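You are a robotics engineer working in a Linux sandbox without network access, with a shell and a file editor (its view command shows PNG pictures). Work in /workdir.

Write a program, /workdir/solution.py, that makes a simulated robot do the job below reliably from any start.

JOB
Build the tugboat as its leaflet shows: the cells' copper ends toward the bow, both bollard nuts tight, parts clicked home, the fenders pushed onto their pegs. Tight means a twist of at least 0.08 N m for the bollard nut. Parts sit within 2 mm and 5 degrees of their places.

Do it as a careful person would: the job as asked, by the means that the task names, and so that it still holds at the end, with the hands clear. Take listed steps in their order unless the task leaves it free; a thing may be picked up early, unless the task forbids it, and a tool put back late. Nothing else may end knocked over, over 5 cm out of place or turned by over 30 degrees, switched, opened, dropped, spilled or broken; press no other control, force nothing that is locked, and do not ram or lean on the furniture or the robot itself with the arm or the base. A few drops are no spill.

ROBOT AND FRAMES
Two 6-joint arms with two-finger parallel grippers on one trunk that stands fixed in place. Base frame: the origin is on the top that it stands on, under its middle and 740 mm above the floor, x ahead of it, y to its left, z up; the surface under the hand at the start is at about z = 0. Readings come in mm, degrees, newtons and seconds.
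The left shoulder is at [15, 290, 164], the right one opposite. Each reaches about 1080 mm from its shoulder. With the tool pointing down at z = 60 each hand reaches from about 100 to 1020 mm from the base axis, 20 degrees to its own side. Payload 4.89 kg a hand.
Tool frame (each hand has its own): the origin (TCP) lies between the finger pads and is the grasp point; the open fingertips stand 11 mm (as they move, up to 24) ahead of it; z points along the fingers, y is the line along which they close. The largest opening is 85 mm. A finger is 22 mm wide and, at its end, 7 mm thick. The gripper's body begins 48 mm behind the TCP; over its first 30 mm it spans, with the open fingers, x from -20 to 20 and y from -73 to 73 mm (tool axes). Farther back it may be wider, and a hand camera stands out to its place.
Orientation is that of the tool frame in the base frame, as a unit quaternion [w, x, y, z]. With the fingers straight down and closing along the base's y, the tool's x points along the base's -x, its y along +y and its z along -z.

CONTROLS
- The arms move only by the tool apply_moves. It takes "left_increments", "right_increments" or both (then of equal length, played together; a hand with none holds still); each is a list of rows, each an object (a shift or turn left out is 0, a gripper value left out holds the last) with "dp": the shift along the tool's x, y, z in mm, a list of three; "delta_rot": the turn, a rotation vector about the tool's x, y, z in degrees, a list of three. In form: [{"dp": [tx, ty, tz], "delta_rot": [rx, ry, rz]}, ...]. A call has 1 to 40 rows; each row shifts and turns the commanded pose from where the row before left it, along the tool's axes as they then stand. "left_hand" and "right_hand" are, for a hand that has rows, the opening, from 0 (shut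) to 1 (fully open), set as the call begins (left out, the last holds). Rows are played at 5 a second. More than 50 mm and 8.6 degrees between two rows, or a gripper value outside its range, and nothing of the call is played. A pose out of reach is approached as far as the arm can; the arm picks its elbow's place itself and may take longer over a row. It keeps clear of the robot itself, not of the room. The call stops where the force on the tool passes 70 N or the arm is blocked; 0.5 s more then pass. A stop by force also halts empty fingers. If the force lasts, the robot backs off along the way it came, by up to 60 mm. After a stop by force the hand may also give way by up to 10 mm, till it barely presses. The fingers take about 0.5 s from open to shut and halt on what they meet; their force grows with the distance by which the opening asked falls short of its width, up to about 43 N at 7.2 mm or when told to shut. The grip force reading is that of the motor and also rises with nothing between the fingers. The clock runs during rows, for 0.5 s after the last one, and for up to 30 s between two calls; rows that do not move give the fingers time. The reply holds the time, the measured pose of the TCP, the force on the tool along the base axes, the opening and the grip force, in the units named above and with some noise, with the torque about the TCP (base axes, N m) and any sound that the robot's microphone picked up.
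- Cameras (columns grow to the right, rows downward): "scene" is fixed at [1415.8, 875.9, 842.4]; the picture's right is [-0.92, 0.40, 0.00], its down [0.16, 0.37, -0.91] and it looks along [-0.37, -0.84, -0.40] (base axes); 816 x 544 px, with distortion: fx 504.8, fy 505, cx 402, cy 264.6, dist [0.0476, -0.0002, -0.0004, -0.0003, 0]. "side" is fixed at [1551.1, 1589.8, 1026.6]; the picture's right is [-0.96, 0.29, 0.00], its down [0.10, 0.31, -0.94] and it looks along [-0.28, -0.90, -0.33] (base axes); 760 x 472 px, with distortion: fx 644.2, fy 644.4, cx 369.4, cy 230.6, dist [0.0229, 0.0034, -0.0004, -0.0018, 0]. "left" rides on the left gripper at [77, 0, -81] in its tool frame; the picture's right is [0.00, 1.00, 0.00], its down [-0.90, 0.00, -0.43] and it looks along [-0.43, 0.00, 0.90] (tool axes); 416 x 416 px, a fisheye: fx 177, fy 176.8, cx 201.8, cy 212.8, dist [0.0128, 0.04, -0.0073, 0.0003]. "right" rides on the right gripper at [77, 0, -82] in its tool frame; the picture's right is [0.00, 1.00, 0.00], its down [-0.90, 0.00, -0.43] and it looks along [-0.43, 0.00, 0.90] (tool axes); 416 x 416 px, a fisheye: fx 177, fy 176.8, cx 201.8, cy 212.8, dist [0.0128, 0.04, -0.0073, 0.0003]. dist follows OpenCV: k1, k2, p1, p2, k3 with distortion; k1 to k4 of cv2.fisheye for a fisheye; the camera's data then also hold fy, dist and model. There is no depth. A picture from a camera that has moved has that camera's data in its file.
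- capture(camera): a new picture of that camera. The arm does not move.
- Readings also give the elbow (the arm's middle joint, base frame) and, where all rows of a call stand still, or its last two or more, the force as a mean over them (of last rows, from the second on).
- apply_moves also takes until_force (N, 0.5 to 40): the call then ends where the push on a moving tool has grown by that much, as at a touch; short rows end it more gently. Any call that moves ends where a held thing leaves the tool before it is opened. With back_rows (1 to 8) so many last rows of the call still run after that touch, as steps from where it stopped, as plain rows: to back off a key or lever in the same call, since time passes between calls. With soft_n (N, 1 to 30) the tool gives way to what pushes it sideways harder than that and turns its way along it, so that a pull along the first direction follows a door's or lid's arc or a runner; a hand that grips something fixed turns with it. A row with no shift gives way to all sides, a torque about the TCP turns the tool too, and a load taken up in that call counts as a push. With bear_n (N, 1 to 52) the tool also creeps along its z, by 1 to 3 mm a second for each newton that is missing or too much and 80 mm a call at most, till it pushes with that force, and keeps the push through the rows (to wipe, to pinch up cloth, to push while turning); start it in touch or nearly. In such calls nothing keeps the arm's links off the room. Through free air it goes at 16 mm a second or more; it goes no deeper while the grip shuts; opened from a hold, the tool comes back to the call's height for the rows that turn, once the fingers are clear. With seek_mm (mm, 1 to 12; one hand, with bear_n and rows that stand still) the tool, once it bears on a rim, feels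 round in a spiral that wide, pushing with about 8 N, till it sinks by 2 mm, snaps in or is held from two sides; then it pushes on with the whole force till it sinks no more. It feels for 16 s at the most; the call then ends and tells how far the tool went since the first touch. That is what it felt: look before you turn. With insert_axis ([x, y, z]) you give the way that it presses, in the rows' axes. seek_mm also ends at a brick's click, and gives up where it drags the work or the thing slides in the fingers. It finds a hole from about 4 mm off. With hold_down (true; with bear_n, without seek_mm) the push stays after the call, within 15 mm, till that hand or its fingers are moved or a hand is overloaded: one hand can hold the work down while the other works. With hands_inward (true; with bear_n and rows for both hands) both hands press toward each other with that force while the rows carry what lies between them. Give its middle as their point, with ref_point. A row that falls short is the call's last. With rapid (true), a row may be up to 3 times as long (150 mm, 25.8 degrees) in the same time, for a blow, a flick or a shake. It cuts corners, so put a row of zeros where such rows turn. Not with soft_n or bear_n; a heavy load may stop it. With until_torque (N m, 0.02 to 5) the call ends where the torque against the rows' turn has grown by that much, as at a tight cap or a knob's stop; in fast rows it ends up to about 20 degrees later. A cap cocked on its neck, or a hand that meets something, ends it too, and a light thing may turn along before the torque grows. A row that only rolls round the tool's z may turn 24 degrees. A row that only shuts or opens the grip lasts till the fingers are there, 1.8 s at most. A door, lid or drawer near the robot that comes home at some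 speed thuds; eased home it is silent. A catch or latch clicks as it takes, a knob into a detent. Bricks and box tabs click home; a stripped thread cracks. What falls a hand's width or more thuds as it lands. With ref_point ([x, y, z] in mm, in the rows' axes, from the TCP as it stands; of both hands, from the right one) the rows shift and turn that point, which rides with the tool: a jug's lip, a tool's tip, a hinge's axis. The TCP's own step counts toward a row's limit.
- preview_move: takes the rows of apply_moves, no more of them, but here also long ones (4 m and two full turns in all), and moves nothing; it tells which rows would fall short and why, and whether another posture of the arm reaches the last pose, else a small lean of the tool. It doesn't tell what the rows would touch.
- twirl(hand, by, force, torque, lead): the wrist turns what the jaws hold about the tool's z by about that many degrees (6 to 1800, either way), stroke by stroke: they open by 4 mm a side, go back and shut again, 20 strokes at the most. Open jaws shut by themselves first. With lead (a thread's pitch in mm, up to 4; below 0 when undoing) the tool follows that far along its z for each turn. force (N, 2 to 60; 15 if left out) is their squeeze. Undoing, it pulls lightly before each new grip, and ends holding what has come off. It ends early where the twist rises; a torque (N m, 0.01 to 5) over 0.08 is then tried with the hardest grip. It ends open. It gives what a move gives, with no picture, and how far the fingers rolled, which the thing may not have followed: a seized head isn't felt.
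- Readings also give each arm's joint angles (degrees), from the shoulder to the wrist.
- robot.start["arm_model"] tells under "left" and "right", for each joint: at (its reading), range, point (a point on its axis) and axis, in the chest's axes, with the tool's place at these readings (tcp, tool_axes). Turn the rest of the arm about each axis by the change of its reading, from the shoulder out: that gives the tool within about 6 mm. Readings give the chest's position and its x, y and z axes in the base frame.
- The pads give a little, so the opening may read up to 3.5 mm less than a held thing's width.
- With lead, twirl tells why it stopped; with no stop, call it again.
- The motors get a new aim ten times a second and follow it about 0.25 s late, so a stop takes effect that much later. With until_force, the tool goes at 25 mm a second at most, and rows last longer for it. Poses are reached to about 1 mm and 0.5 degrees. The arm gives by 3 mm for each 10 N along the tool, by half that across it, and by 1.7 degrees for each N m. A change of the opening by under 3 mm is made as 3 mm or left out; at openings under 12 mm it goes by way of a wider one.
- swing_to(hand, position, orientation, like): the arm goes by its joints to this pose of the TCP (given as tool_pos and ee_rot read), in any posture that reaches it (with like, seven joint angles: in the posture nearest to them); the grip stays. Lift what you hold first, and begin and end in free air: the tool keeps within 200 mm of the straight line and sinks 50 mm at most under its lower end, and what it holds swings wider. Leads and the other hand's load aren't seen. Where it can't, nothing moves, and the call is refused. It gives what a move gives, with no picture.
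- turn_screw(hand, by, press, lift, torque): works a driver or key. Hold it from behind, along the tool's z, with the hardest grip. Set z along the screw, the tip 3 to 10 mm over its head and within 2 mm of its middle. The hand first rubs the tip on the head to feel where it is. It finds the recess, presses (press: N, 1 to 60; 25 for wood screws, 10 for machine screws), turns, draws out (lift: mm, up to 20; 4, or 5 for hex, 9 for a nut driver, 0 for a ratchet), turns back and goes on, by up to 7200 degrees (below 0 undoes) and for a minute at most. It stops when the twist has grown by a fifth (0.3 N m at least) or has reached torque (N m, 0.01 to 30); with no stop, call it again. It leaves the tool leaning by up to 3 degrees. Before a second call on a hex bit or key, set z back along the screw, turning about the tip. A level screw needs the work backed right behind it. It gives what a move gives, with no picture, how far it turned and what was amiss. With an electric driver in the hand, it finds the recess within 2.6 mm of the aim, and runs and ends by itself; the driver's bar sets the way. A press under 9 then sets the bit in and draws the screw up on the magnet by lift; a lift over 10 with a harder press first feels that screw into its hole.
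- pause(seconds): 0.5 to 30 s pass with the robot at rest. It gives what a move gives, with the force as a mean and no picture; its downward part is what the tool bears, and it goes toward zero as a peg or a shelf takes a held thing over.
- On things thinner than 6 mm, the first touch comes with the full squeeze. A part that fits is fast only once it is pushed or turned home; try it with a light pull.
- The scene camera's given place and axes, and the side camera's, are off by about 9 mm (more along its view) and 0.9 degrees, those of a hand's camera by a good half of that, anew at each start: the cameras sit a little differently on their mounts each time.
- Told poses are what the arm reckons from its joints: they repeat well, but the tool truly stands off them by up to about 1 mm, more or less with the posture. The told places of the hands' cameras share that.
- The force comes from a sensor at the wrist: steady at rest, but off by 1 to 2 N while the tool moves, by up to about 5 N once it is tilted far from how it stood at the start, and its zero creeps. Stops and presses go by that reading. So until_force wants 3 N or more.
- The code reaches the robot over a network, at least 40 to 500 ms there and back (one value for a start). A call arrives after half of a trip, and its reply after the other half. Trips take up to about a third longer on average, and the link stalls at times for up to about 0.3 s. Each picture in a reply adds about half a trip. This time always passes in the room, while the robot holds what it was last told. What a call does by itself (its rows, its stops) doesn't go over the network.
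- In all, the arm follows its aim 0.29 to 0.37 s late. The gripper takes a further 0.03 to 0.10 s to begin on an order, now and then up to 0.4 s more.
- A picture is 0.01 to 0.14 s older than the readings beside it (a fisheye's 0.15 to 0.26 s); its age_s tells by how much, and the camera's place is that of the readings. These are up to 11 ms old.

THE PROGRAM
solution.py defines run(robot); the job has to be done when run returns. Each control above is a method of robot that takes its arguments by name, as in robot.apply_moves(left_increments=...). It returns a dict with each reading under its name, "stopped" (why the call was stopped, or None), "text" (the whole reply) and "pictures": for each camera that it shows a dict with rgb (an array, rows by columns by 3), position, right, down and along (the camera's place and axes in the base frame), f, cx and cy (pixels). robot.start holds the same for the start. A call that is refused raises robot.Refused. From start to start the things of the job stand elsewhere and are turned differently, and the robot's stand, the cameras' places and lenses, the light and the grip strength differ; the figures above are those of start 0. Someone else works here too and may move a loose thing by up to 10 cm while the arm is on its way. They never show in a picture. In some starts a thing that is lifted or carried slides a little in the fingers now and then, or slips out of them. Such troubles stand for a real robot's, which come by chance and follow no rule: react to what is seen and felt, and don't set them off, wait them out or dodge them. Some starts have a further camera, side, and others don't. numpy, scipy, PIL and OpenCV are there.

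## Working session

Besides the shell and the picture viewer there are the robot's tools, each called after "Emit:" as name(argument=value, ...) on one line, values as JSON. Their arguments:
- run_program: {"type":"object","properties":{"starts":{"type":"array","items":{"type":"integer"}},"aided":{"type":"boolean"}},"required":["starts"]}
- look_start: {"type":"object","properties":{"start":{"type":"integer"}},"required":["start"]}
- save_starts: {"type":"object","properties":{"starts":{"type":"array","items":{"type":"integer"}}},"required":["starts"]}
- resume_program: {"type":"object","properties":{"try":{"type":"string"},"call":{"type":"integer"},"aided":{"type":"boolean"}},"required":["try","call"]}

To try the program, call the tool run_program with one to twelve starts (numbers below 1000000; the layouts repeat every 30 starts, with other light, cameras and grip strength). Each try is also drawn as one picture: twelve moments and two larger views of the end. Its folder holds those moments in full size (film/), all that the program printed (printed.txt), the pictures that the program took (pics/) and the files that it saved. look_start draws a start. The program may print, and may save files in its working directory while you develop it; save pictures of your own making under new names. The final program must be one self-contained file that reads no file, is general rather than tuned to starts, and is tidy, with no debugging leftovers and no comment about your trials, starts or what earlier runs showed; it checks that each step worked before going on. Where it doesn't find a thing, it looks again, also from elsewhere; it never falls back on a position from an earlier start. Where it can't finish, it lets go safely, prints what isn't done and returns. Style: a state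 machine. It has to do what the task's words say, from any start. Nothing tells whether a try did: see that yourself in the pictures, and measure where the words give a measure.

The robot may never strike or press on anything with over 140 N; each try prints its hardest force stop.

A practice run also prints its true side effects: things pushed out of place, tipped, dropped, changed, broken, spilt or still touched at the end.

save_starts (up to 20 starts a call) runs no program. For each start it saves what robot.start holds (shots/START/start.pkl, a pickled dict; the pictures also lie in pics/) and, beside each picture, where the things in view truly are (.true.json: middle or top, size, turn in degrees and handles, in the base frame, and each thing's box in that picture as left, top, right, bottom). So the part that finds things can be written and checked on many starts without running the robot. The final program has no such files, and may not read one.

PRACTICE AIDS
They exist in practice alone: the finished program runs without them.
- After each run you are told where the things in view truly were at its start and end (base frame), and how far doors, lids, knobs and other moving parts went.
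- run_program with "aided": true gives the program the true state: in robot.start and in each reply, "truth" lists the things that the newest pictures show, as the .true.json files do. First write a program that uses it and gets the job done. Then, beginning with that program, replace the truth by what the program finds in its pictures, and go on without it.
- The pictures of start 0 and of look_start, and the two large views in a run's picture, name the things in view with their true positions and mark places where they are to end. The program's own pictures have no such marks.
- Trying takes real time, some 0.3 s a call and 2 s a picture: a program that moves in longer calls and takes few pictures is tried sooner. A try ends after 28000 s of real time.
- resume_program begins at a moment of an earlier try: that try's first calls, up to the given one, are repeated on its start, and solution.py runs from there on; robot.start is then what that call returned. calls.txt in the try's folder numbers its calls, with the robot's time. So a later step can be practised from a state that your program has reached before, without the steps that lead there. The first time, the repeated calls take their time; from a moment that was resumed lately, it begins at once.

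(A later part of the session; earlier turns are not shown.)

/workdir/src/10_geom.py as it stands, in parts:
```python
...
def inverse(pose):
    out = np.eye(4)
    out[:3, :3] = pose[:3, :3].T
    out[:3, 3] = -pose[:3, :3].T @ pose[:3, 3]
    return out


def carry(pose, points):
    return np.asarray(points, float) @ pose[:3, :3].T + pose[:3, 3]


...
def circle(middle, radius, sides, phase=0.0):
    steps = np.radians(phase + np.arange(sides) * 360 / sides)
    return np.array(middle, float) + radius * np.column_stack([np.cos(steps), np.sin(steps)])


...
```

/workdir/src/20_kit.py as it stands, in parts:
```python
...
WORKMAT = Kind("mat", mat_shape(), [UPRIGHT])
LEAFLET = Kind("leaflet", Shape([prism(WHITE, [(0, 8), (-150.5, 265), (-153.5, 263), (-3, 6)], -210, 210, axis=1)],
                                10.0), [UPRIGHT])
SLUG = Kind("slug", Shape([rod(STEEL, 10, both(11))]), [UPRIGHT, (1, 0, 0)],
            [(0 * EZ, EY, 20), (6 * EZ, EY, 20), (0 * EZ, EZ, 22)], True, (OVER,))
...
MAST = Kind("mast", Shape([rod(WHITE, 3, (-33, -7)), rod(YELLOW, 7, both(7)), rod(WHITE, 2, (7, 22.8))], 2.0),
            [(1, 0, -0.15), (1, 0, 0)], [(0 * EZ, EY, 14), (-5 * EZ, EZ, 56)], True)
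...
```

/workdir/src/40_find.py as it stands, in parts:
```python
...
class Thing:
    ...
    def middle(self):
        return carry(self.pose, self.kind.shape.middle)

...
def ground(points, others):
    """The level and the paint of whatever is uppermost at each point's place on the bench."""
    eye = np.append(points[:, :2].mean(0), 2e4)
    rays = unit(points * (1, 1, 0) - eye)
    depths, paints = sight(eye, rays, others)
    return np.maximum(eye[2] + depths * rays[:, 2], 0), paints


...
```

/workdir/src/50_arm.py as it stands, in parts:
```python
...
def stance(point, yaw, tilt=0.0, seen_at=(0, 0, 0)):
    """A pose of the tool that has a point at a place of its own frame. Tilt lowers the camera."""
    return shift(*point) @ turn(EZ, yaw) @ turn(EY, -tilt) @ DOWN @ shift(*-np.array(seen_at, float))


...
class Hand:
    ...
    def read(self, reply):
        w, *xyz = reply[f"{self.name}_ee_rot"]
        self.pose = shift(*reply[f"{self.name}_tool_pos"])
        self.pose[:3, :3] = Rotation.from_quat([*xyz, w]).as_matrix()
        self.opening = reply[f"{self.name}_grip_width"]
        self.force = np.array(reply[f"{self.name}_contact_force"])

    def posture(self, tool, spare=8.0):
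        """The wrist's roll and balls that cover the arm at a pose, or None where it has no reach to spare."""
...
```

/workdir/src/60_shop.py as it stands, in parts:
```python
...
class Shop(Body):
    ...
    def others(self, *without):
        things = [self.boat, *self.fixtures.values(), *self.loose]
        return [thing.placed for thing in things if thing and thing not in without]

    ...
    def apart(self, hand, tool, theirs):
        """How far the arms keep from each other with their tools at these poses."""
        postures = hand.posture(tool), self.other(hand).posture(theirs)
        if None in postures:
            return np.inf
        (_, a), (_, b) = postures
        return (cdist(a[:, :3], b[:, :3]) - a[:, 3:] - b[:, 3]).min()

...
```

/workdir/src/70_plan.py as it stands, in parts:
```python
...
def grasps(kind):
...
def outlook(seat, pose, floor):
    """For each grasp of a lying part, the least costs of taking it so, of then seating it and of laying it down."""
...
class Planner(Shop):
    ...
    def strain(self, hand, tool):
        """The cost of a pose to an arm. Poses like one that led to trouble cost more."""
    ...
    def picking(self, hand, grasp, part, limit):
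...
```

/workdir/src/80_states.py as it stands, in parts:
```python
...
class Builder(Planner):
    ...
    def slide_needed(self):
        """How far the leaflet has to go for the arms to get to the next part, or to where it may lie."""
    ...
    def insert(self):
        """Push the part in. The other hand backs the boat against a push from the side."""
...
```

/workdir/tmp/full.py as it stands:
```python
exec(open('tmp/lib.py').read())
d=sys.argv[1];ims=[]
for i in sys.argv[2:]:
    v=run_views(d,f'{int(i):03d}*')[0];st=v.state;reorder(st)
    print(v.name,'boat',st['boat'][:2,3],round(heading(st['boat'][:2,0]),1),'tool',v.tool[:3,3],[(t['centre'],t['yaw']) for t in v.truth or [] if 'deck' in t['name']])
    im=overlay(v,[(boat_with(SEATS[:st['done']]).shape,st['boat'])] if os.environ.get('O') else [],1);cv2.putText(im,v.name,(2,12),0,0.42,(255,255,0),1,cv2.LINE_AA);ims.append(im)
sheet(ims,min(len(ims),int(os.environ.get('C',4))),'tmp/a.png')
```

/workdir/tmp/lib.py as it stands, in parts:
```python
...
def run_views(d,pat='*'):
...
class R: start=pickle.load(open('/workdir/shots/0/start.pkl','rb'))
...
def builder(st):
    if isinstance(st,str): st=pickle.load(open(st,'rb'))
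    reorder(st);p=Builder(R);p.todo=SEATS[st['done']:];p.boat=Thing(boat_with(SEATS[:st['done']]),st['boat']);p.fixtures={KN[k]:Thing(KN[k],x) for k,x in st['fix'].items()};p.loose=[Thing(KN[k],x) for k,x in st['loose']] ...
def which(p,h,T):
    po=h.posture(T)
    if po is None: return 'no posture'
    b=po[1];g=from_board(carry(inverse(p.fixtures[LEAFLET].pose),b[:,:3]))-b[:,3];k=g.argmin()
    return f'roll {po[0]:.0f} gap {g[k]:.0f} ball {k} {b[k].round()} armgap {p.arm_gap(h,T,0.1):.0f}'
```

View /workdir/tmp/a.png

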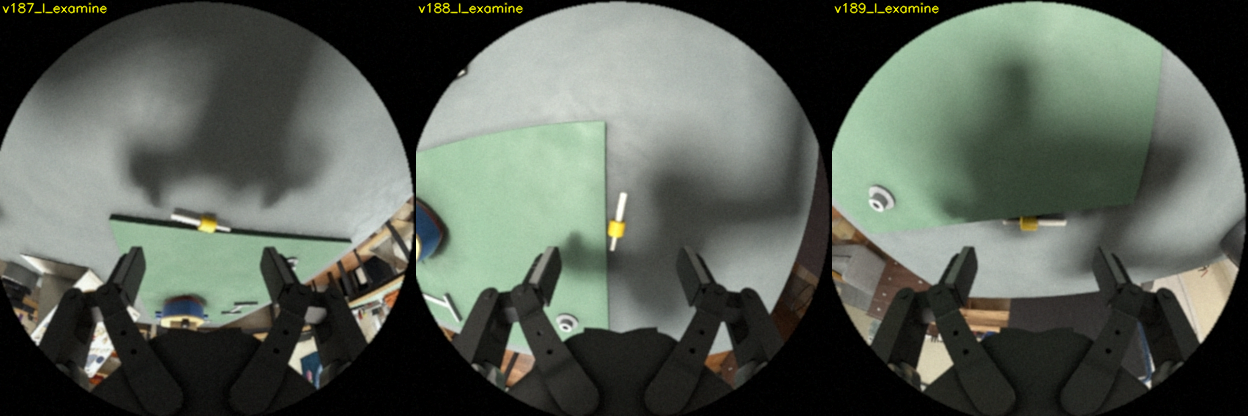

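```bash
cd /workdir; export OMP_NUM_THREADS=1 OPENBLAS_NUM_THREADS=1; cat src/40_find.py | sed -n 1,120p; cat > tmp/t10.py <<'E'
exec(open('tmp/lib.py').read())
p=builder('runs/022_start33/c0716_14.st');part=[t for t in p.loose if t.kind is MAST][0];seat=p.seat
M=p.fixtures[WORKMAT].pose
print(carry(inverse(M),part.middle),part.pose.round(2))
options=grasps(part.kind);others=p.others(part)
around = part.middle + np.insert(circle((0, 0), 12, 8), 2, 0, axis=1)
floor = min(carry(part.pose, part.kind.shape.corners)[:, 2].min(), ground(around, others)[0].min())
picks,direct,later=outlook(seat,part.pose,floor);print(floor)
for j,g in enumerate(options):
    if g.width==56 and picks[j]<np.inf:
        c,pose=p.picking(p.left,g,part,150)
        print(j,g.tool[:3,3],g.opening,picks[j].round(1),direct[j],later[j].round(1),c)
E
timeout 200 python tmp/t10.py | head -60
```

```text
# ---------------------------------------------------------------------------------------------
# Finding things
# ---------------------------------------------------------------------------------------------

GRID = 3.0
SURE = 0.3


@dataclass(eq=False)
class Thing:
    kind: Kind
    pose: np.ndarray

    @property
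    def placed(self):
        return self.kind.shape, self.pose

    @property
    def middle(self):
        return carry(self.pose, self.kind.shape.middle)

    def overlaps(self, other):
        return any(a.kind.shape.distance(carry(inverse(a.pose), b.middle[None]))[0] < 2
                   for a, b in ((self, other), (other, self)))


def ground(points, others):
    """The level and the paint of whatever is uppermost at each point's place on the bench."""
    eye = np.append(points[:, :2].mean(0), 2e4)
    rays = unit(points * (1, 1, 0) - eye)
    depths, paints = sight(eye, rays, others)
    return np.maximum(eye[2] + depths * rays[:, 2], 0), paints


def mismatch(kind, a, b):
    """The angle between two poses of a part, leaving out the turns that don't change it."""
    twins = [a] + [a @ twin for twin in kind.twins]
    if kind.round:
        return min(angle(twin[:3, 2], b[:3, 2]) for twin in twins)
    return min(np.linalg.norm(spin(inverse(twin) @ b)) for twin in twins)


def guises(kind, pose):
    """All the poses that are the same to a part. Those of a round one begin with its y level."""
    twins = [pose] + [pose @ twin for twin in kind.twins]
    if not kind.round:
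        return twins
    return [twin @ turn(EZ, heading(-twin[2, :2]) + roll) for twin in twins for roll in range(0, 360, 15)]


def resting(kind, down, yaw):
    """The pose of a part that lies on a level surface with its middle over the origin."""
    axis = np.cross(down, -EZ)
    tip = turn(unit(axis) if axis.any() else EX, angle(np.array(down, float), -EZ))
    pose = turn(EZ, yaw) @ tip @ shift(*-kind.shape.middle)
    return shift(z=-carry(pose, kind.shape.corners)[:, 2].min()) @ pose


@functools.lru_cache(maxsize=None)
def restings(kind):
    poses = []
    for down, yaw in itertools.product(kind.downs, range(0, 360, 30)):
        pose = resting(kind, down, yaw)
        if all(mismatch(kind, pose, other) > 12 for other in poses):
            poses.append(pose)
    return poses


def unrest(kind, others):
    """A cost for steps from a pose that leave a part afloat, sunk in or leaning for no reason."""
    def cost(pose, steps):
        points = carry(pose, kind.shape.cloud[::1 + len(kind.shape.cloud) // 250])
        levels, _ = ground(points, others)
        turns = np.radians(steps[:, 3:])
        rise = steps[:, 2:3] + turns @ np.cross(points - carry(pose, kind.shape.middle), EZ).T
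        gap = (points[:, 2] - levels + rise).min(1) / 3
        downs = unit(np.cross(turns, EZ) - EZ) @ pose[:3, :3]
        if kind.round:
            downs = np.column_stack([np.hypot(downs[:, 0], downs[:, 1]), 0 * gap, downs[:, 2]])
        known = unit(np.array(kind.downs, float))
        known = np.vstack([known, *(carry(twin, known) for twin in kind.twins)])
        lean = np.linalg.norm(downs[:, None] - known, axis=2).min(1) / (0.6 if np.ptp(levels) > 3 else 0.12)
        return 0.15 * gap ** 2 / (1 + gap ** 2) + 0.12 * lean ** 2 / (1 + lean ** 2)
    return cost


def nearest(views, point, count):
    """The views that show a point, the closest first."""
    showing = [view for view in views if view.shows(point[None])[0]]
    return sorted(showing, key=lambda view: np.linalg.norm(view.eye - point))[:count]


class Patch:
    """A stretch of the bench, and the pixels at which some views show it."""

    def __init__(self, views, middle, half, others, ceiling=22.0):
        ticks = [np.arange(m - h, m + h + 1, GRID) for m, h in zip(middle, half)]
        self.size = tuple(map(len, ticks))
        self.points = np.array(list(itertools.product(*ticks, [0.0])))
        self.points[:, 2], paints = ground(self.points, others)
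        self.open = (self.points[:, 2] < ceiling) & (paints != WOOD)
        self.views, self.samples = views, []
        over = self.points + 9 * EZ
        for view in views:
            seen = np.flatnonzero(view.sees(over, others) & self.open)
            weight = (200 / np.linalg.norm(over[seen] - view.eye, axis=1)) ** 4
            self.samples.append((seen, weight, view.cells(view.pixels(over[seen]))))

    def spots(self, kind, count, others):
        """The likeliest places for a kind of part."""
        areas = np.bincount(kind.shape.skin[:, 7].astype(int), kind.shape.skin[:, 6])[:ANY]
        paints = np.flatnonzero(areas > 0.1 * areas.sum())[:, None]
        total, weights = np.full(len(self.points), -0.05), np.full(len(self.points), 0.05)
        for view, (seen, weight, cells) in zip(self.views, self.samples):
            total[seen] += weight * np.maximum(view.odds(paints, cells, others).max(0), -1)
            weights[seen] += weight
        merit = (total / weights).reshape(self.size)
        merit = cv2.GaussianBlur(merit, (0, 0), 0.33 * kind.shape.radius / GRID).ravel()
        spots = []
[-65.78 329.93  -1.92] [[ -0.     0.19   0.98 459.65]
 [  0.     0.98  -0.19 320.09]
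 [ -1.    -0.    -0.     7.08]
 [  0.     0.     0.     1.  ]]
-0.0006463148187005885
3840 [-17.   0.  -5.] 68 6.3 inf 54.0 inf
3841 [-17.   0.  -5.] 62 9.3 inf 54.0 inf
3842 [-17.   4.  -5.] 68 7.0 inf 54.0 inf
3843 [-17.   4.  -5.] 62 10.0 inf 54.0 inf
3844 [-17.  -4.  -5.] 68 7.0 inf 54.0 inf
3845 [-17.  -4.  -5.] 62 10.0 inf 54.0 inf
3846 [-17.   7.  -5.] 68 8.3 inf 54.0 inf
3847 [-17.   7.  -5.] 62 11.3 inf 54.0 inf
3848 [-17.  -7.  -5.] 68 8.3 inf 54.0 inf
3849 [-17.  -7.  -5.] 62 11.3 inf 54.0 inf
3850 [-15.5   0.   -5. ] 68 5.5 inf 54.4 inf
3851 [-15.5   0.   -5. ] 62 8.5 inf 54.4 inf
3852 [-15.5   4.   -5. ] 68 6.1 inf 54.4 inf
3853 [-15.5   4.   -5. ] 62 9.1 inf 54.4 inf
3854 [-15.5  -4.   -5. ] 68 6.1 inf 54.4 inf
3855 [-15.5  -4.   -5. ] 62 9.1 inf 54.4 inf
3856 [-15.5   7.   -5. ] 68 7.4 inf 54.4 inf
3857 [-15.5   7.   -5. ] 62 10.4 inf 54.4 inf
3858 [-15.5  -7.   -5. ] 68 7.4 inf 54.4 inf
3859 [-15.5  -7.   -5. ] 62 10.4 inf 54.4 inf
3860 [-13.   0.  -5.] 68 17.2 inf 56.9 inf
3861 [-13.   0.  -5.] 62 20.2 inf 56.9 inf
3862 [-13.   4.  -5.] 68 17.8 inf 56.9 inf
3863 [-13.   4.  -5.] 62 20.8 inf 56.9 inf
3864 [-13.  -4.  -5.] 68 17.8 inf 56.9 inf
3865 [-13.  -4.  -5.] 62 20.8 inf 56.9 inf
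3866 [-13.   7.  -5.] 68 19.1 inf 56.9 inf
3867 [-13.   7.  -5.] 62 22.1 inf 56.9 inf
3868 [-13.  -7.  -5.] 68 19.1 inf 56.9 inf
3869 [-13.  -7.  -5.] 62 22.1 inf 56.9 inf
3880 [-16.85  -2.22  -5.  ] 68 7.0 inf 54.8 inf
3881 [-16.85  -2.22  -5.  ] 62 10.0 inf 54.8 inf
3882 [-17.38   1.75  -5.  ] 68 7.4 inf 54.5 inf
3883 [-17.38   1.75  -5.  ] 62 10.4 inf 54.5 inf
3884 [-16.33  -6.18  -5.  ] 68 7.4 inf 54.5 inf
3885 [-16.33  -6.18  -5.  ] 62 10.4 inf 54.5 inf
3886 [-17.77   4.72  -5.  ] 68 8.8 inf 54.5 inf
3887 [-17.77   4.72  -5.  ] 62 11.8 inf 54.5 inf
3888 [-15.94  -9.16  -5.  ] 68 8.8 inf 54.5 inf
3889 [-15.94  -9.16  -5.  ] 62 11.8 inf 54.5 inf
3890 [-15.37  -2.02  -5.  ] 68 10.6 inf 56.3 inf
3891 [-15.37  -2.02  -5.  ] 62 13.6 inf 56.3 inf
3892 [-15.89   1.94  -5.  ] 68 8.8 inf 55.8 inf
3893 [-15.89   1.94  -5.  ] 62 11.8 inf 55.8 inf
3894 [-14.84  -5.99  -5.  ] 68 8.8 inf 55.8 inf
3895 [-14.84  -5.99  -5.  ] 62 11.8 inf 55.8 inf
3896 [-16.28   4.92  -5.  ] 68 8.9 inf 55.4 inf
3897 [-16.28   4.92  -5.  ] 62 11.9 inf 55.4 inf
3898 [-14.45  -8.96  -5.  ] 68 8.9 inf 55.4 inf
3899 [-14.45  -8.96  -5.  ] 62 11.9 inf 55.4 inf
3906 [-13.8    5.24  -5.  ] 68 24.0 inf 57.8 inf
3907 [-13.8    5.24  -5.  ] 62 27.0 inf 57.8 inf
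3908 [-11.97  -8.64  -5.  ] 68 24.0 inf 57.8 inf
3909 [-11.97  -8.64  -5.  ] 62 27.0 inf 57.8 inf
3920 [-17.   0.  -5.] 68 6.3 inf 54.0 inf
```

```bash
cd /workdir; export OMP_NUM_THREADS=1 OPENBLAS_NUM_THREADS=1; grep -A42 -m1 "== 10" runs/022_start45/trace.txt | cut -c1-230; ls runs/022_start45 | grep -E "v19[0-9]|_10.st" | tr '\n' ' '; timeout 100 python tmp/full.py 022_start45 193 194 196 197
```

```text
== 10 smokestack call 718 t1647
  examine>pick v188 cpu2 smokestack [ 598.5 -213.2   22.2] up [-1.0, -0.0, -0.0] dtrue [-0.5 -0.8 -0.2] tilt 90
  pick TROUBLE Trouble('no way to take the smokestack') t1655 v190
  recover>choose v190 cpu0 
== 10 smokestack call 723 t1669
    feel4.0 r at [ 201.1 -260.6  136.2] F[-0.6 -0.9 -0.8] w0.0  
   LEANT ['the left upper arm leant on something, up to 5 N '] 1684.5 [516.9, 309.2, 540.9] [199.9, -202.4, 136.8]
    feel25 r at [ 199.9 -202.4  136.8] F[-0.2 -1.9 -0.5] w0.0  {'the left upper arm leant on something, up to 5 N': ''}
  make_room>choose v190 cpu0 leaflet [260.9  17.5] 0.4
== 10 smokestack call 733 t1693
  examine>pick v192 cpu2 smokestack [ 597.5 -214.3   22.2] up [-1.0, -0.0, -0.0] dtrue [ 0.5  0.3 -0.2] tilt 90
    feel6 r at [ 592.6 -209.9   38.7] F[-1.3  1.2 -0.9] w38.1  
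    grip 0 -> w25.5 at [ 592.5 -209.7   38.4] F[-1.9  1.4 -0.9]
  pick>route v195 cpu1 r tilt 38 yaw 141 load [-4.2  0.  17.3] ry [  -0. -128.   -0.]
    go r at [ 578.7 -205.9  118. ] F[-1.6  0.8 -1.9] w0.0 row 10 (right hand): the held thing left the tool; the commanded pose is now the measured one {'heard': 'thud'}
  lay_down TROUBLE Slipped('the smokestack slipped out of the fingers') t1731 v197
    go r at [ 578.7 -205.8  157.8] F[-1.3  1.4 -1.1] w0.0  {'heard': 'thud'}
  recover>hunt v197 cpu0 
  hunt>choose v197 cpu1 smokestack [ 597.9 -214.6   22.2] up [-1.0, -0.0, -0.0] dtrue [ 546.1 -364.4 -749.2] tilt 90
== 10 smokestack call 762 t1741
  survey>choose v201 cpu9 
== 10 smokestack call 799 t1781
  survey>choose v219 cpu7 
== 10 smokestack call 836 t1826
    feel4.0 l at [192.6 254.7 136.4] F[ 0.9  0.7 -0.6] w0.0  
    feel25 l at [191.3 197.5 137.4] F[1.1 1.  0.1] w0.0  
  make_room>choose v237 cpu0 leaflet [261.2 -19.3] 1.5
== 10 smokestack call 846 t1856
  survey>choose v239 cpu6 
== 10 smokestack call 882 t1894
    feel4.0 r at [ 200.4 -258.3  136. ] F[-0.6 -0.2 -0.9] w0.0  
   LEANT ['the left upper arm leant on something, up to 5 N '] 1912.6 [521.1, 309.1, 538.5] [199.0, -201.2, 136.6]
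    feel25 r at [ 199.  -201.2  136.6] F[-0.7 -1.5 -0.6] w0.0  {'the left upper arm leant on something, up to 5 N': ''}
  make_room>choose v256 cpu0 leaflet [260.3  17.9] 0.0
== 10 smokestack call 892 t1921
  survey>choose v258 cpu9 
== 10 smokestack call 929 t1960
    feel4.0 l at [193.5 255.7 136.8] F[ 1.6  0.6 -0.2] w0.0  
    feel25 l at [193.  198.7 136.4] F[ 1.5  1.8 -0.3] w0.0  
  make_room>choose v276 cpu0 leaflet [261.3 -18.4] 0.8
== 10 smokestack call 939 t1990
  set_down>None v278 cpu0 
    feel4.0 l at [189.  218.3 135.7] F[0.7 0.4 0. ] w0.0  
c0718_10.st c0723_10.st c0733_10.st c0762_10.st c0799_10.st c0836_10.st c0846_10.st c0882_10.st c0892_10.st c0929_10.st c0939_10.st v190_r_make_room.pkl v191_r_make_room.pkl v192_r_examine.pkl v193_r_examine.pkl v194_r_examine.pkl v195_r_pick.pkl v196_r_pick.pkl v197_r_hunt.pkl v198_r_hunt.pkl v199_r_hunt.pkl v193_r_examine boat [412.52 -59.33] 89.1 tool [ 612.5 -213.2   71.6] [([413.0, -60.0, 58.0], 89.0)]
v194_r_examine boat [412.52 -59.33] 89.1 tool [ 595.5 -198.3   71.4] [([413.0, -60.0, 58.0], 89.0)]
v196_r_pick boat [412.52 -59.33] 89.1 tool [ 592.5 -209.7   38.4] [([413.0, -60.0, 58.0], 89.0)]
v197_r_hunt boat [412.52 -59.33] 89.1 tool [ 600.2 -276.4  135.3] [([413.0, -60.0, 58.0], 89.0)]
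```

View /workdir/tmp/a.png

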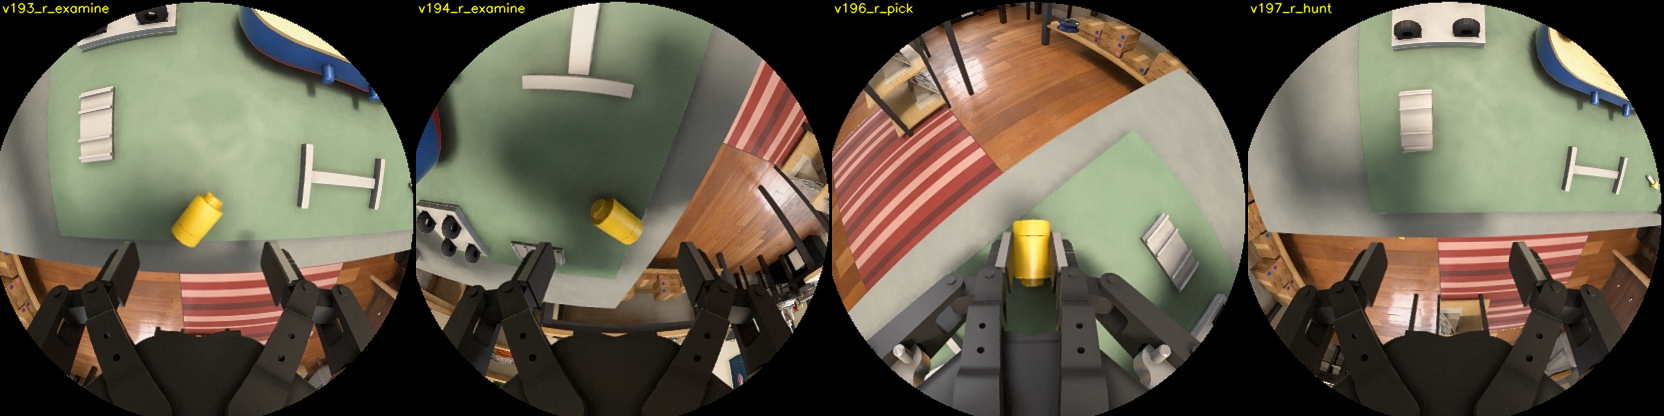

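```bash
cd /workdir; for f in runs/0{14,15,16,17,18,19,20,21,22}_start*/trace.txt; do grep -q "Slipped" $f && { echo "## $f"; grep -E -B4 -A6 "TROUBLE Slipped" $f | grep -E "pick>route|left the tool|Slipped|hunt>|examine>|grip 0" | cut -c1-170 | sed 's/the commanded pose is now the measured one//'; }; done
```

```text
## runs/022_start32/trace.txt
    grip 0 -> w14.0 at [ 526.9 -290.1   36.3] F[0.3 0.1 0.3]
  pick>route v74 cpu1 r tilt 0 yaw 30 load [-0.   0.  20.2] ry [127.   0. 127.]
    go r at [ 527.  -290.7   90.1] F[ 0.1  0.2 -0.6] w0.0 row 3 (right hand): the held thing left the tool;  
  align TROUBLE Slipped('the cell slipped out of the fingers') t505 v76
  hunt>examine v76 cpu1 cell [ 524.5 -288.    16.3] up [-0.99, 0.13, 0.0] dtrue [ 0.5  1.  -0.3] tilt 153
  examine>pick v80 cpu3 cell [ 524.5 -287.9   16.1] up [-1.0, -0.0, 0.0] dtrue [ 0.5  0.9 -0.1] tilt 153
    grip 0 -> w14.0 at [ 525.1 -288.4   35.7] F[ 0.2  0.4 -0.1]
  pick>route v83 cpu1 r tilt 0 yaw -152 load [-0.3  0.  19.6] ry [ 127.   -0. -127.]
    go r at [ 502.9 -215.4  100.6] F[ 0.2  0.4 -0.3] w0.0 row 15 (right hand): the held thing left the tool;  
  align TROUBLE Slipped('the cell slipped out of the fingers') t547 v85
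  hunt>examine v85 cpu1 cell [ 552.3 -212.    16. ] up [-1.0, 0.0, 0.01] dtrue [-0.3  1.  -0. ] tilt 125
  examine>pick v89 cpu3 cell [ 552.1 -212.1   16.1] up [-1.0, 0.0, 0.0] dtrue [-0.1  1.1 -0.1] tilt 125
    grip 0 -> w49.9 at [ 545.8 -211.6   32.9] F[0.3 0.3 0.3]
  pick>route v92 cpu14 r tilt 0 yaw -3 load [-6.8  0.  16.8] ry [ 69. -69.  69.]
## runs/022_start45/trace.txt
    grip 0 -> w56.1 at [375.  119.1  38. ] F[ 0.   0.7 -0.7]
  pick>route v173 cpu0 l tilt 0 yaw -82 load [-0.4  0.   9. ] ry [180.   0.  -0.]
    go l at [374.7 119.5 107.7] F[ 0.4 -0.4 -1.1] w0.0 row 3 (left hand): the held thing left the tool;  
  align TROUBLE Slipped('the cabin slipped out of the fingers') t1579 v175
  hunt>examine v175 cpu2 cabin [380.9 115.8  29. ] up [-0.0, -0.0, 1.0] dtrue [ 0.1 -0.8  0. ] tilt 0
  examine>pick v179 cpu5 cabin [380.5 116.   29. ] up [-0.0, 0.0, 1.0] dtrue [ 0.5 -1.   0. ] tilt 0
    grip 0 -> w56.1 at [380.3 115.8  38.6] F[ 0.5 -0.2 -0.6]
  pick>route v182 cpu1 l tilt 0 yaw 107 load [-0.1  0.   9.6] ry [  -0. -180.   -0.]
    grip 0 -> w25.5 at [ 592.5 -209.7   38.4] F[-1.9  1.4 -0.9]
  pick>route v195 cpu1 r tilt 38 yaw 141 load [-4.2  0.  17.3] ry [  -0. -128.   -0.]
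    go r at [ 578.7 -205.9  118. ] F[-1.6  0.8 -1.9] w0.0 row 10 (right hand): the held thing left the tool;  {'heard': 'thud'}
  lay_down TROUBLE Slipped('the smokestack slipped out of the fingers') t1731 v197
  hunt>choose v197 cpu1 smokestack [ 597.9 -214.6   22.2] up [-1.0, -0.0, -0.0] dtrue [ 546.1 -364.4 -749.2] tilt 90
## runs/022_start47/trace.txt
  examine>pick v36 cpu3 slug [ 501.2 -278.3   20. ] up [-0.0, -0.0, 1.0] dtrue [-0.2  0.3  0. ] tilt 0
    grip 0 -> w19.9 at [ 501.4 -278.2   42.9] F[-0.3 -0.4  0.1]
    go r at [ 501.5 -278.1   67.6] F[-0.1 -0.6  0.2] w0.0 row 5 (right hand): the held thing left the tool;  
  pick TROUBLE Slipped('the slug slipped out of the fingers') t164 v39
  hunt>examine v41 cpu1 slug [ 501.9 -278.6   19.7] up [-0.02, 0.0, 1.0] dtrue [-0.9  0.6  0.3] tilt 0
  examine>pick v45 cpu2 slug [ 501.9 -278.5   20. ] up [-0.0, 0.0, 1.0] dtrue [-0.9  0.5  0. ] tilt 0
    grip 0 -> w19.9 at [ 501.  -278.3   43.3] F[ 0.1 -0.1  0.5]
  pick>route v48 cpu1 r tilt 0 yaw 105 load [ 0.3  0.  23.3] ry [  -0. -180.   -0.]
```

```bash
cd /workdir; grep -n -B12 -A8 "LEANT" runs/022_start32/trace.txt | cut -c1-200 | head -90; grep calibrate runs/022_start32/trace.txt runs/022_start45/trace.txt; ls runs/022_start32 | grep -v -E "^v|^c0"; cat runs/022_start32/printed.txt | tail
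```

```text
1-  wake>find_hull v0 cpu0 
2-  find_hull>calibrate v0 cpu10 
3-  calibrate>survey v4 cpu10 leaflet [307.6 -88.7] -7.7
4-  survey>choose v18 cpu38 
5-== 0 forward slug call 71 t115
6:   LEANT ['the left upper arm leant on something, up to 13 N '] 149.8 [550.4, -419.7, 82.1] [520.7, -311.2, 540.3]
7-    go l at [ 550.4 -419.7   82.1] F[0.7 0.2 0.5] w85.1  {'the left upper arm leant on something, up to 13 N': ''}
8-  examine TROUBLE Trouble('there is no room to look') t150 v32
9:   LEANT ['the left upper arm leant on something, up to 16 N '] 152.2 [551.3, -419.7, 120.9] [520.6, -311.4, 540.3]
10-    go l at [ 551.3 -419.7  120.9] F[1.4 0.2 0.1] w85.1  {'the left upper arm leant on something, up to 16 N': ''}
11-  recover>choose v33 cpu0 
12-== 0 forward slug call 74 t152
13-    feel4.0 r at [ 208.8 -315.4  136.7] F[0.6 1.5 2.6] w0.0  
14-    feel25 r at [ 221.5 -217.   137.4] F[0.4 0.2 2.5] w0.0  
15-  make_room>choose v33 cpu0 leaflet [310.7 -10.1] -7.7
16-== 0 forward slug call 84 t180
17-  examine>pick v35 cpu3 slug [ 569.7 -429.5   20.1] up [-0.01, -0.03, 1.0] dtrue [ 0.3  0.5 -0.1] tilt 0
runs/022_start32/trace.txt:  find_hull>calibrate v0 cpu10 
runs/022_start32/trace.txt:  calibrate>survey v4 cpu10 leaflet [307.6 -88.7] -7.7
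runs/022_start45/trace.txt:  find_hull>calibrate v0 cpu10 
runs/022_start45/trace.txt:  calibrate>survey v4 cpu10 leaflet [ 267.  -105.5] 0.6
c1018_18.st
c1064_19.st
c1073_19.st
calls.txt
film
film.png
pics
printed.txt
solution.py
trace.txt
troubles {'LEANT': 2, '0examine': 1, '3align': 2} MB 428
```

```bash
cd /workdir; export OMP_NUM_THREADS=1 OPENBLAS_NUM_THREADS=1; cat > tmp/t11.py <<'E'
exec(open('tmp/lib.py').read())
v=run_views('022_start32','032*')[0];p=builder(v.state)
print(v.name,v.tool.round(2),which(p,p.left,v.tool));print(p.left.posture(v.tool)[1].round())
print(p.apart(p.left,v.tool,stance((520,-311,540),0)))
print([(t.kind.name,t.middle.round()) for t in p.loose if t.kind is SLUG])
print(p.slide_needed())
for h in p.hands: print(which(p,h,stance((570,-430,75),0)), p.strain(h,stance((570,-430,75),0)))
v=run_views('022_start45','190*')[0];p=builder(v.state);L=p.fixtures[LEAFLET];print(L.pose[:3,3])
for y in (-105,-60,-20,0,17):
    L.pose[1,3]=y;print(y,[ (which(p,p.left,stance(x,0))) for x in ((520,310,540),(480,500,300))])
print(R.start.keys())
E
timeout 200 python tmp/t11.py; sed -n 70,76p runs/022_start32/calls.txt | cut -c1-300
```

```text
v032_l_examine [[   0.04    0.85    0.52  550.4 ]
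 [   0.92    0.18   -0.36 -419.7 ]
 [  -0.4     0.49   -0.77   82.1 ]
 [   0.      0.      0.      1.  ]] roll -35 gap 7 ball 17 [127.  84. 319.  66.] armgap 7
[[ -17.  366.  164.   66.]
 [ -43.  348.  164.   66.]
 [ -70.  329.  164.   66.]
 [ -53.  341.  164.   66.]
 [ -40.  322.  175.   66.]
 [ -27.  304.  186.   66.]
 [ -14.  286.  197.   66.]
 [  -2.  267.  208.   66.]
 [  11.  249.  219.   66.]
 [  24.  231.  230.   66.]
 [  37.  212.  241.   66.]
 [  50.  194.  252.   66.]
 [  63.  175.  263.   66.]
 [  76.  157.  274.   66.]
 [  88.  139.  285.   66.]
 [ 101.  120.  297.   66.]
 [ 114.  102.  308.   66.]
 [ 127.   84.  319.   66.]
 [ 140.   65.  330.   66.]
 [ 153.   47.  341.   66.]
 [ 166.   28.  352.   66.]
 [ 158.   23.  352.   58.]
 [ 218.   65.  352.   58.]
 [ 279.  108.  352.   58.]
 [ 279.  108.  352.   40.]
 [ 302.   74.  336.   40.]
 [ 325.   41.  320.   40.]
 [ 348.    8.  304.   40.]
 [ 372.  -25.  288.   40.]
 [ 395.  -58.  272.   40.]
 [ 418.  -91.  256.   40.]
 [ 441. -125.  240.   40.]
 [ 465. -158.  224.   40.]
 [ 488. -191.  208.   40.]
 [ 499. -183.  208.   48.]
 [ 466. -206.  208.   48.]
 [ 433. -229.  208.   48.]
 [ 400. -253.  208.   48.]
 [ 367. -276.  208.   48.]
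 [ 374. -261.  202.   47.]
 [ 392. -287.  226.   47.]
 [ 410. -313.  251.   47.]
 [ 428. -339.  275.   47.]
 [ 451. -351.  229.   42.]
 [ 472. -366.  198.   42.]
 [ 493. -380.  167.   45.]
 [ 500. -314.  131.   28.]
 [ 496. -420.  175.   27.]
 [ 545. -386.  160.   36.]
 [ 477. -400.  120.   36.]
 [ 545. -416.   90.   40.]]
184.26843010051215
[('slug', array([ 570., -429.,   21.])), ('slug', array([ 664., -429.,   21.]))]
80
no posture inf
roll 16 gap -47 ball 7 [ 121. -294.  261.   66.] armgap -47 inf
[259.82  19.48   0.  ]
-105 ['roll -3 gap 112 ball 2 [ 68. 262. 164.  66.] armgap 112', 'roll -29 gap 115 ball 2 [137. 282. 164.  66.] armgap 115']
-60 ['roll -3 gap 72 ball 2 [ 68. 262. 164.  66.] armgap 72', 'roll -29 gap 70 ball 2 [137. 282. 164.  66.] armgap 70']
-20 ['roll -3 gap 35 ball 7 [ 70. 282. 264.  66.] armgap 35', 'roll -29 gap 31 ball 2 [137. 282. 164.  66.] armgap 31']
0 ['roll -3 gap 16 ball 7 [ 70. 282. 264.  66.] armgap 16', 'roll -29 gap 11 ball 2 [137. 282. 164.  66.] armgap 11']
17 ['roll -3 gap 1 ball 7 [ 70. 282. 264.  66.] armgap 1', 'roll -29 gap -6 ball 2 [137. 282. 164.  66.] armgap -6']
dict_keys(['stopped', 'text', 'clock', 'left_tool_pos', 'left_ee_rot', 'left_contact_force', 'left_wrist_torque', 'left_grip_width', 'left_grasp_force', 'left_joint angles', 'left_elbow', 'right_tool_pos', 'right_ee_rot', 'right_contact_force', 'right_wrist_torque', 'right_grip_width', 'right_grasp_force', 'right_joint angles', 'right_elbow', 'chest position', 'chest axes', 'pictures', 'arm_model'])
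70 114.8 s apply_moves
71 115.0 s capture
72 149.8 s apply_moves
73 149.9 s capture
74 152.2 s apply_moves
75 157.8 s apply_moves
76 161.2 s apply_moves
```

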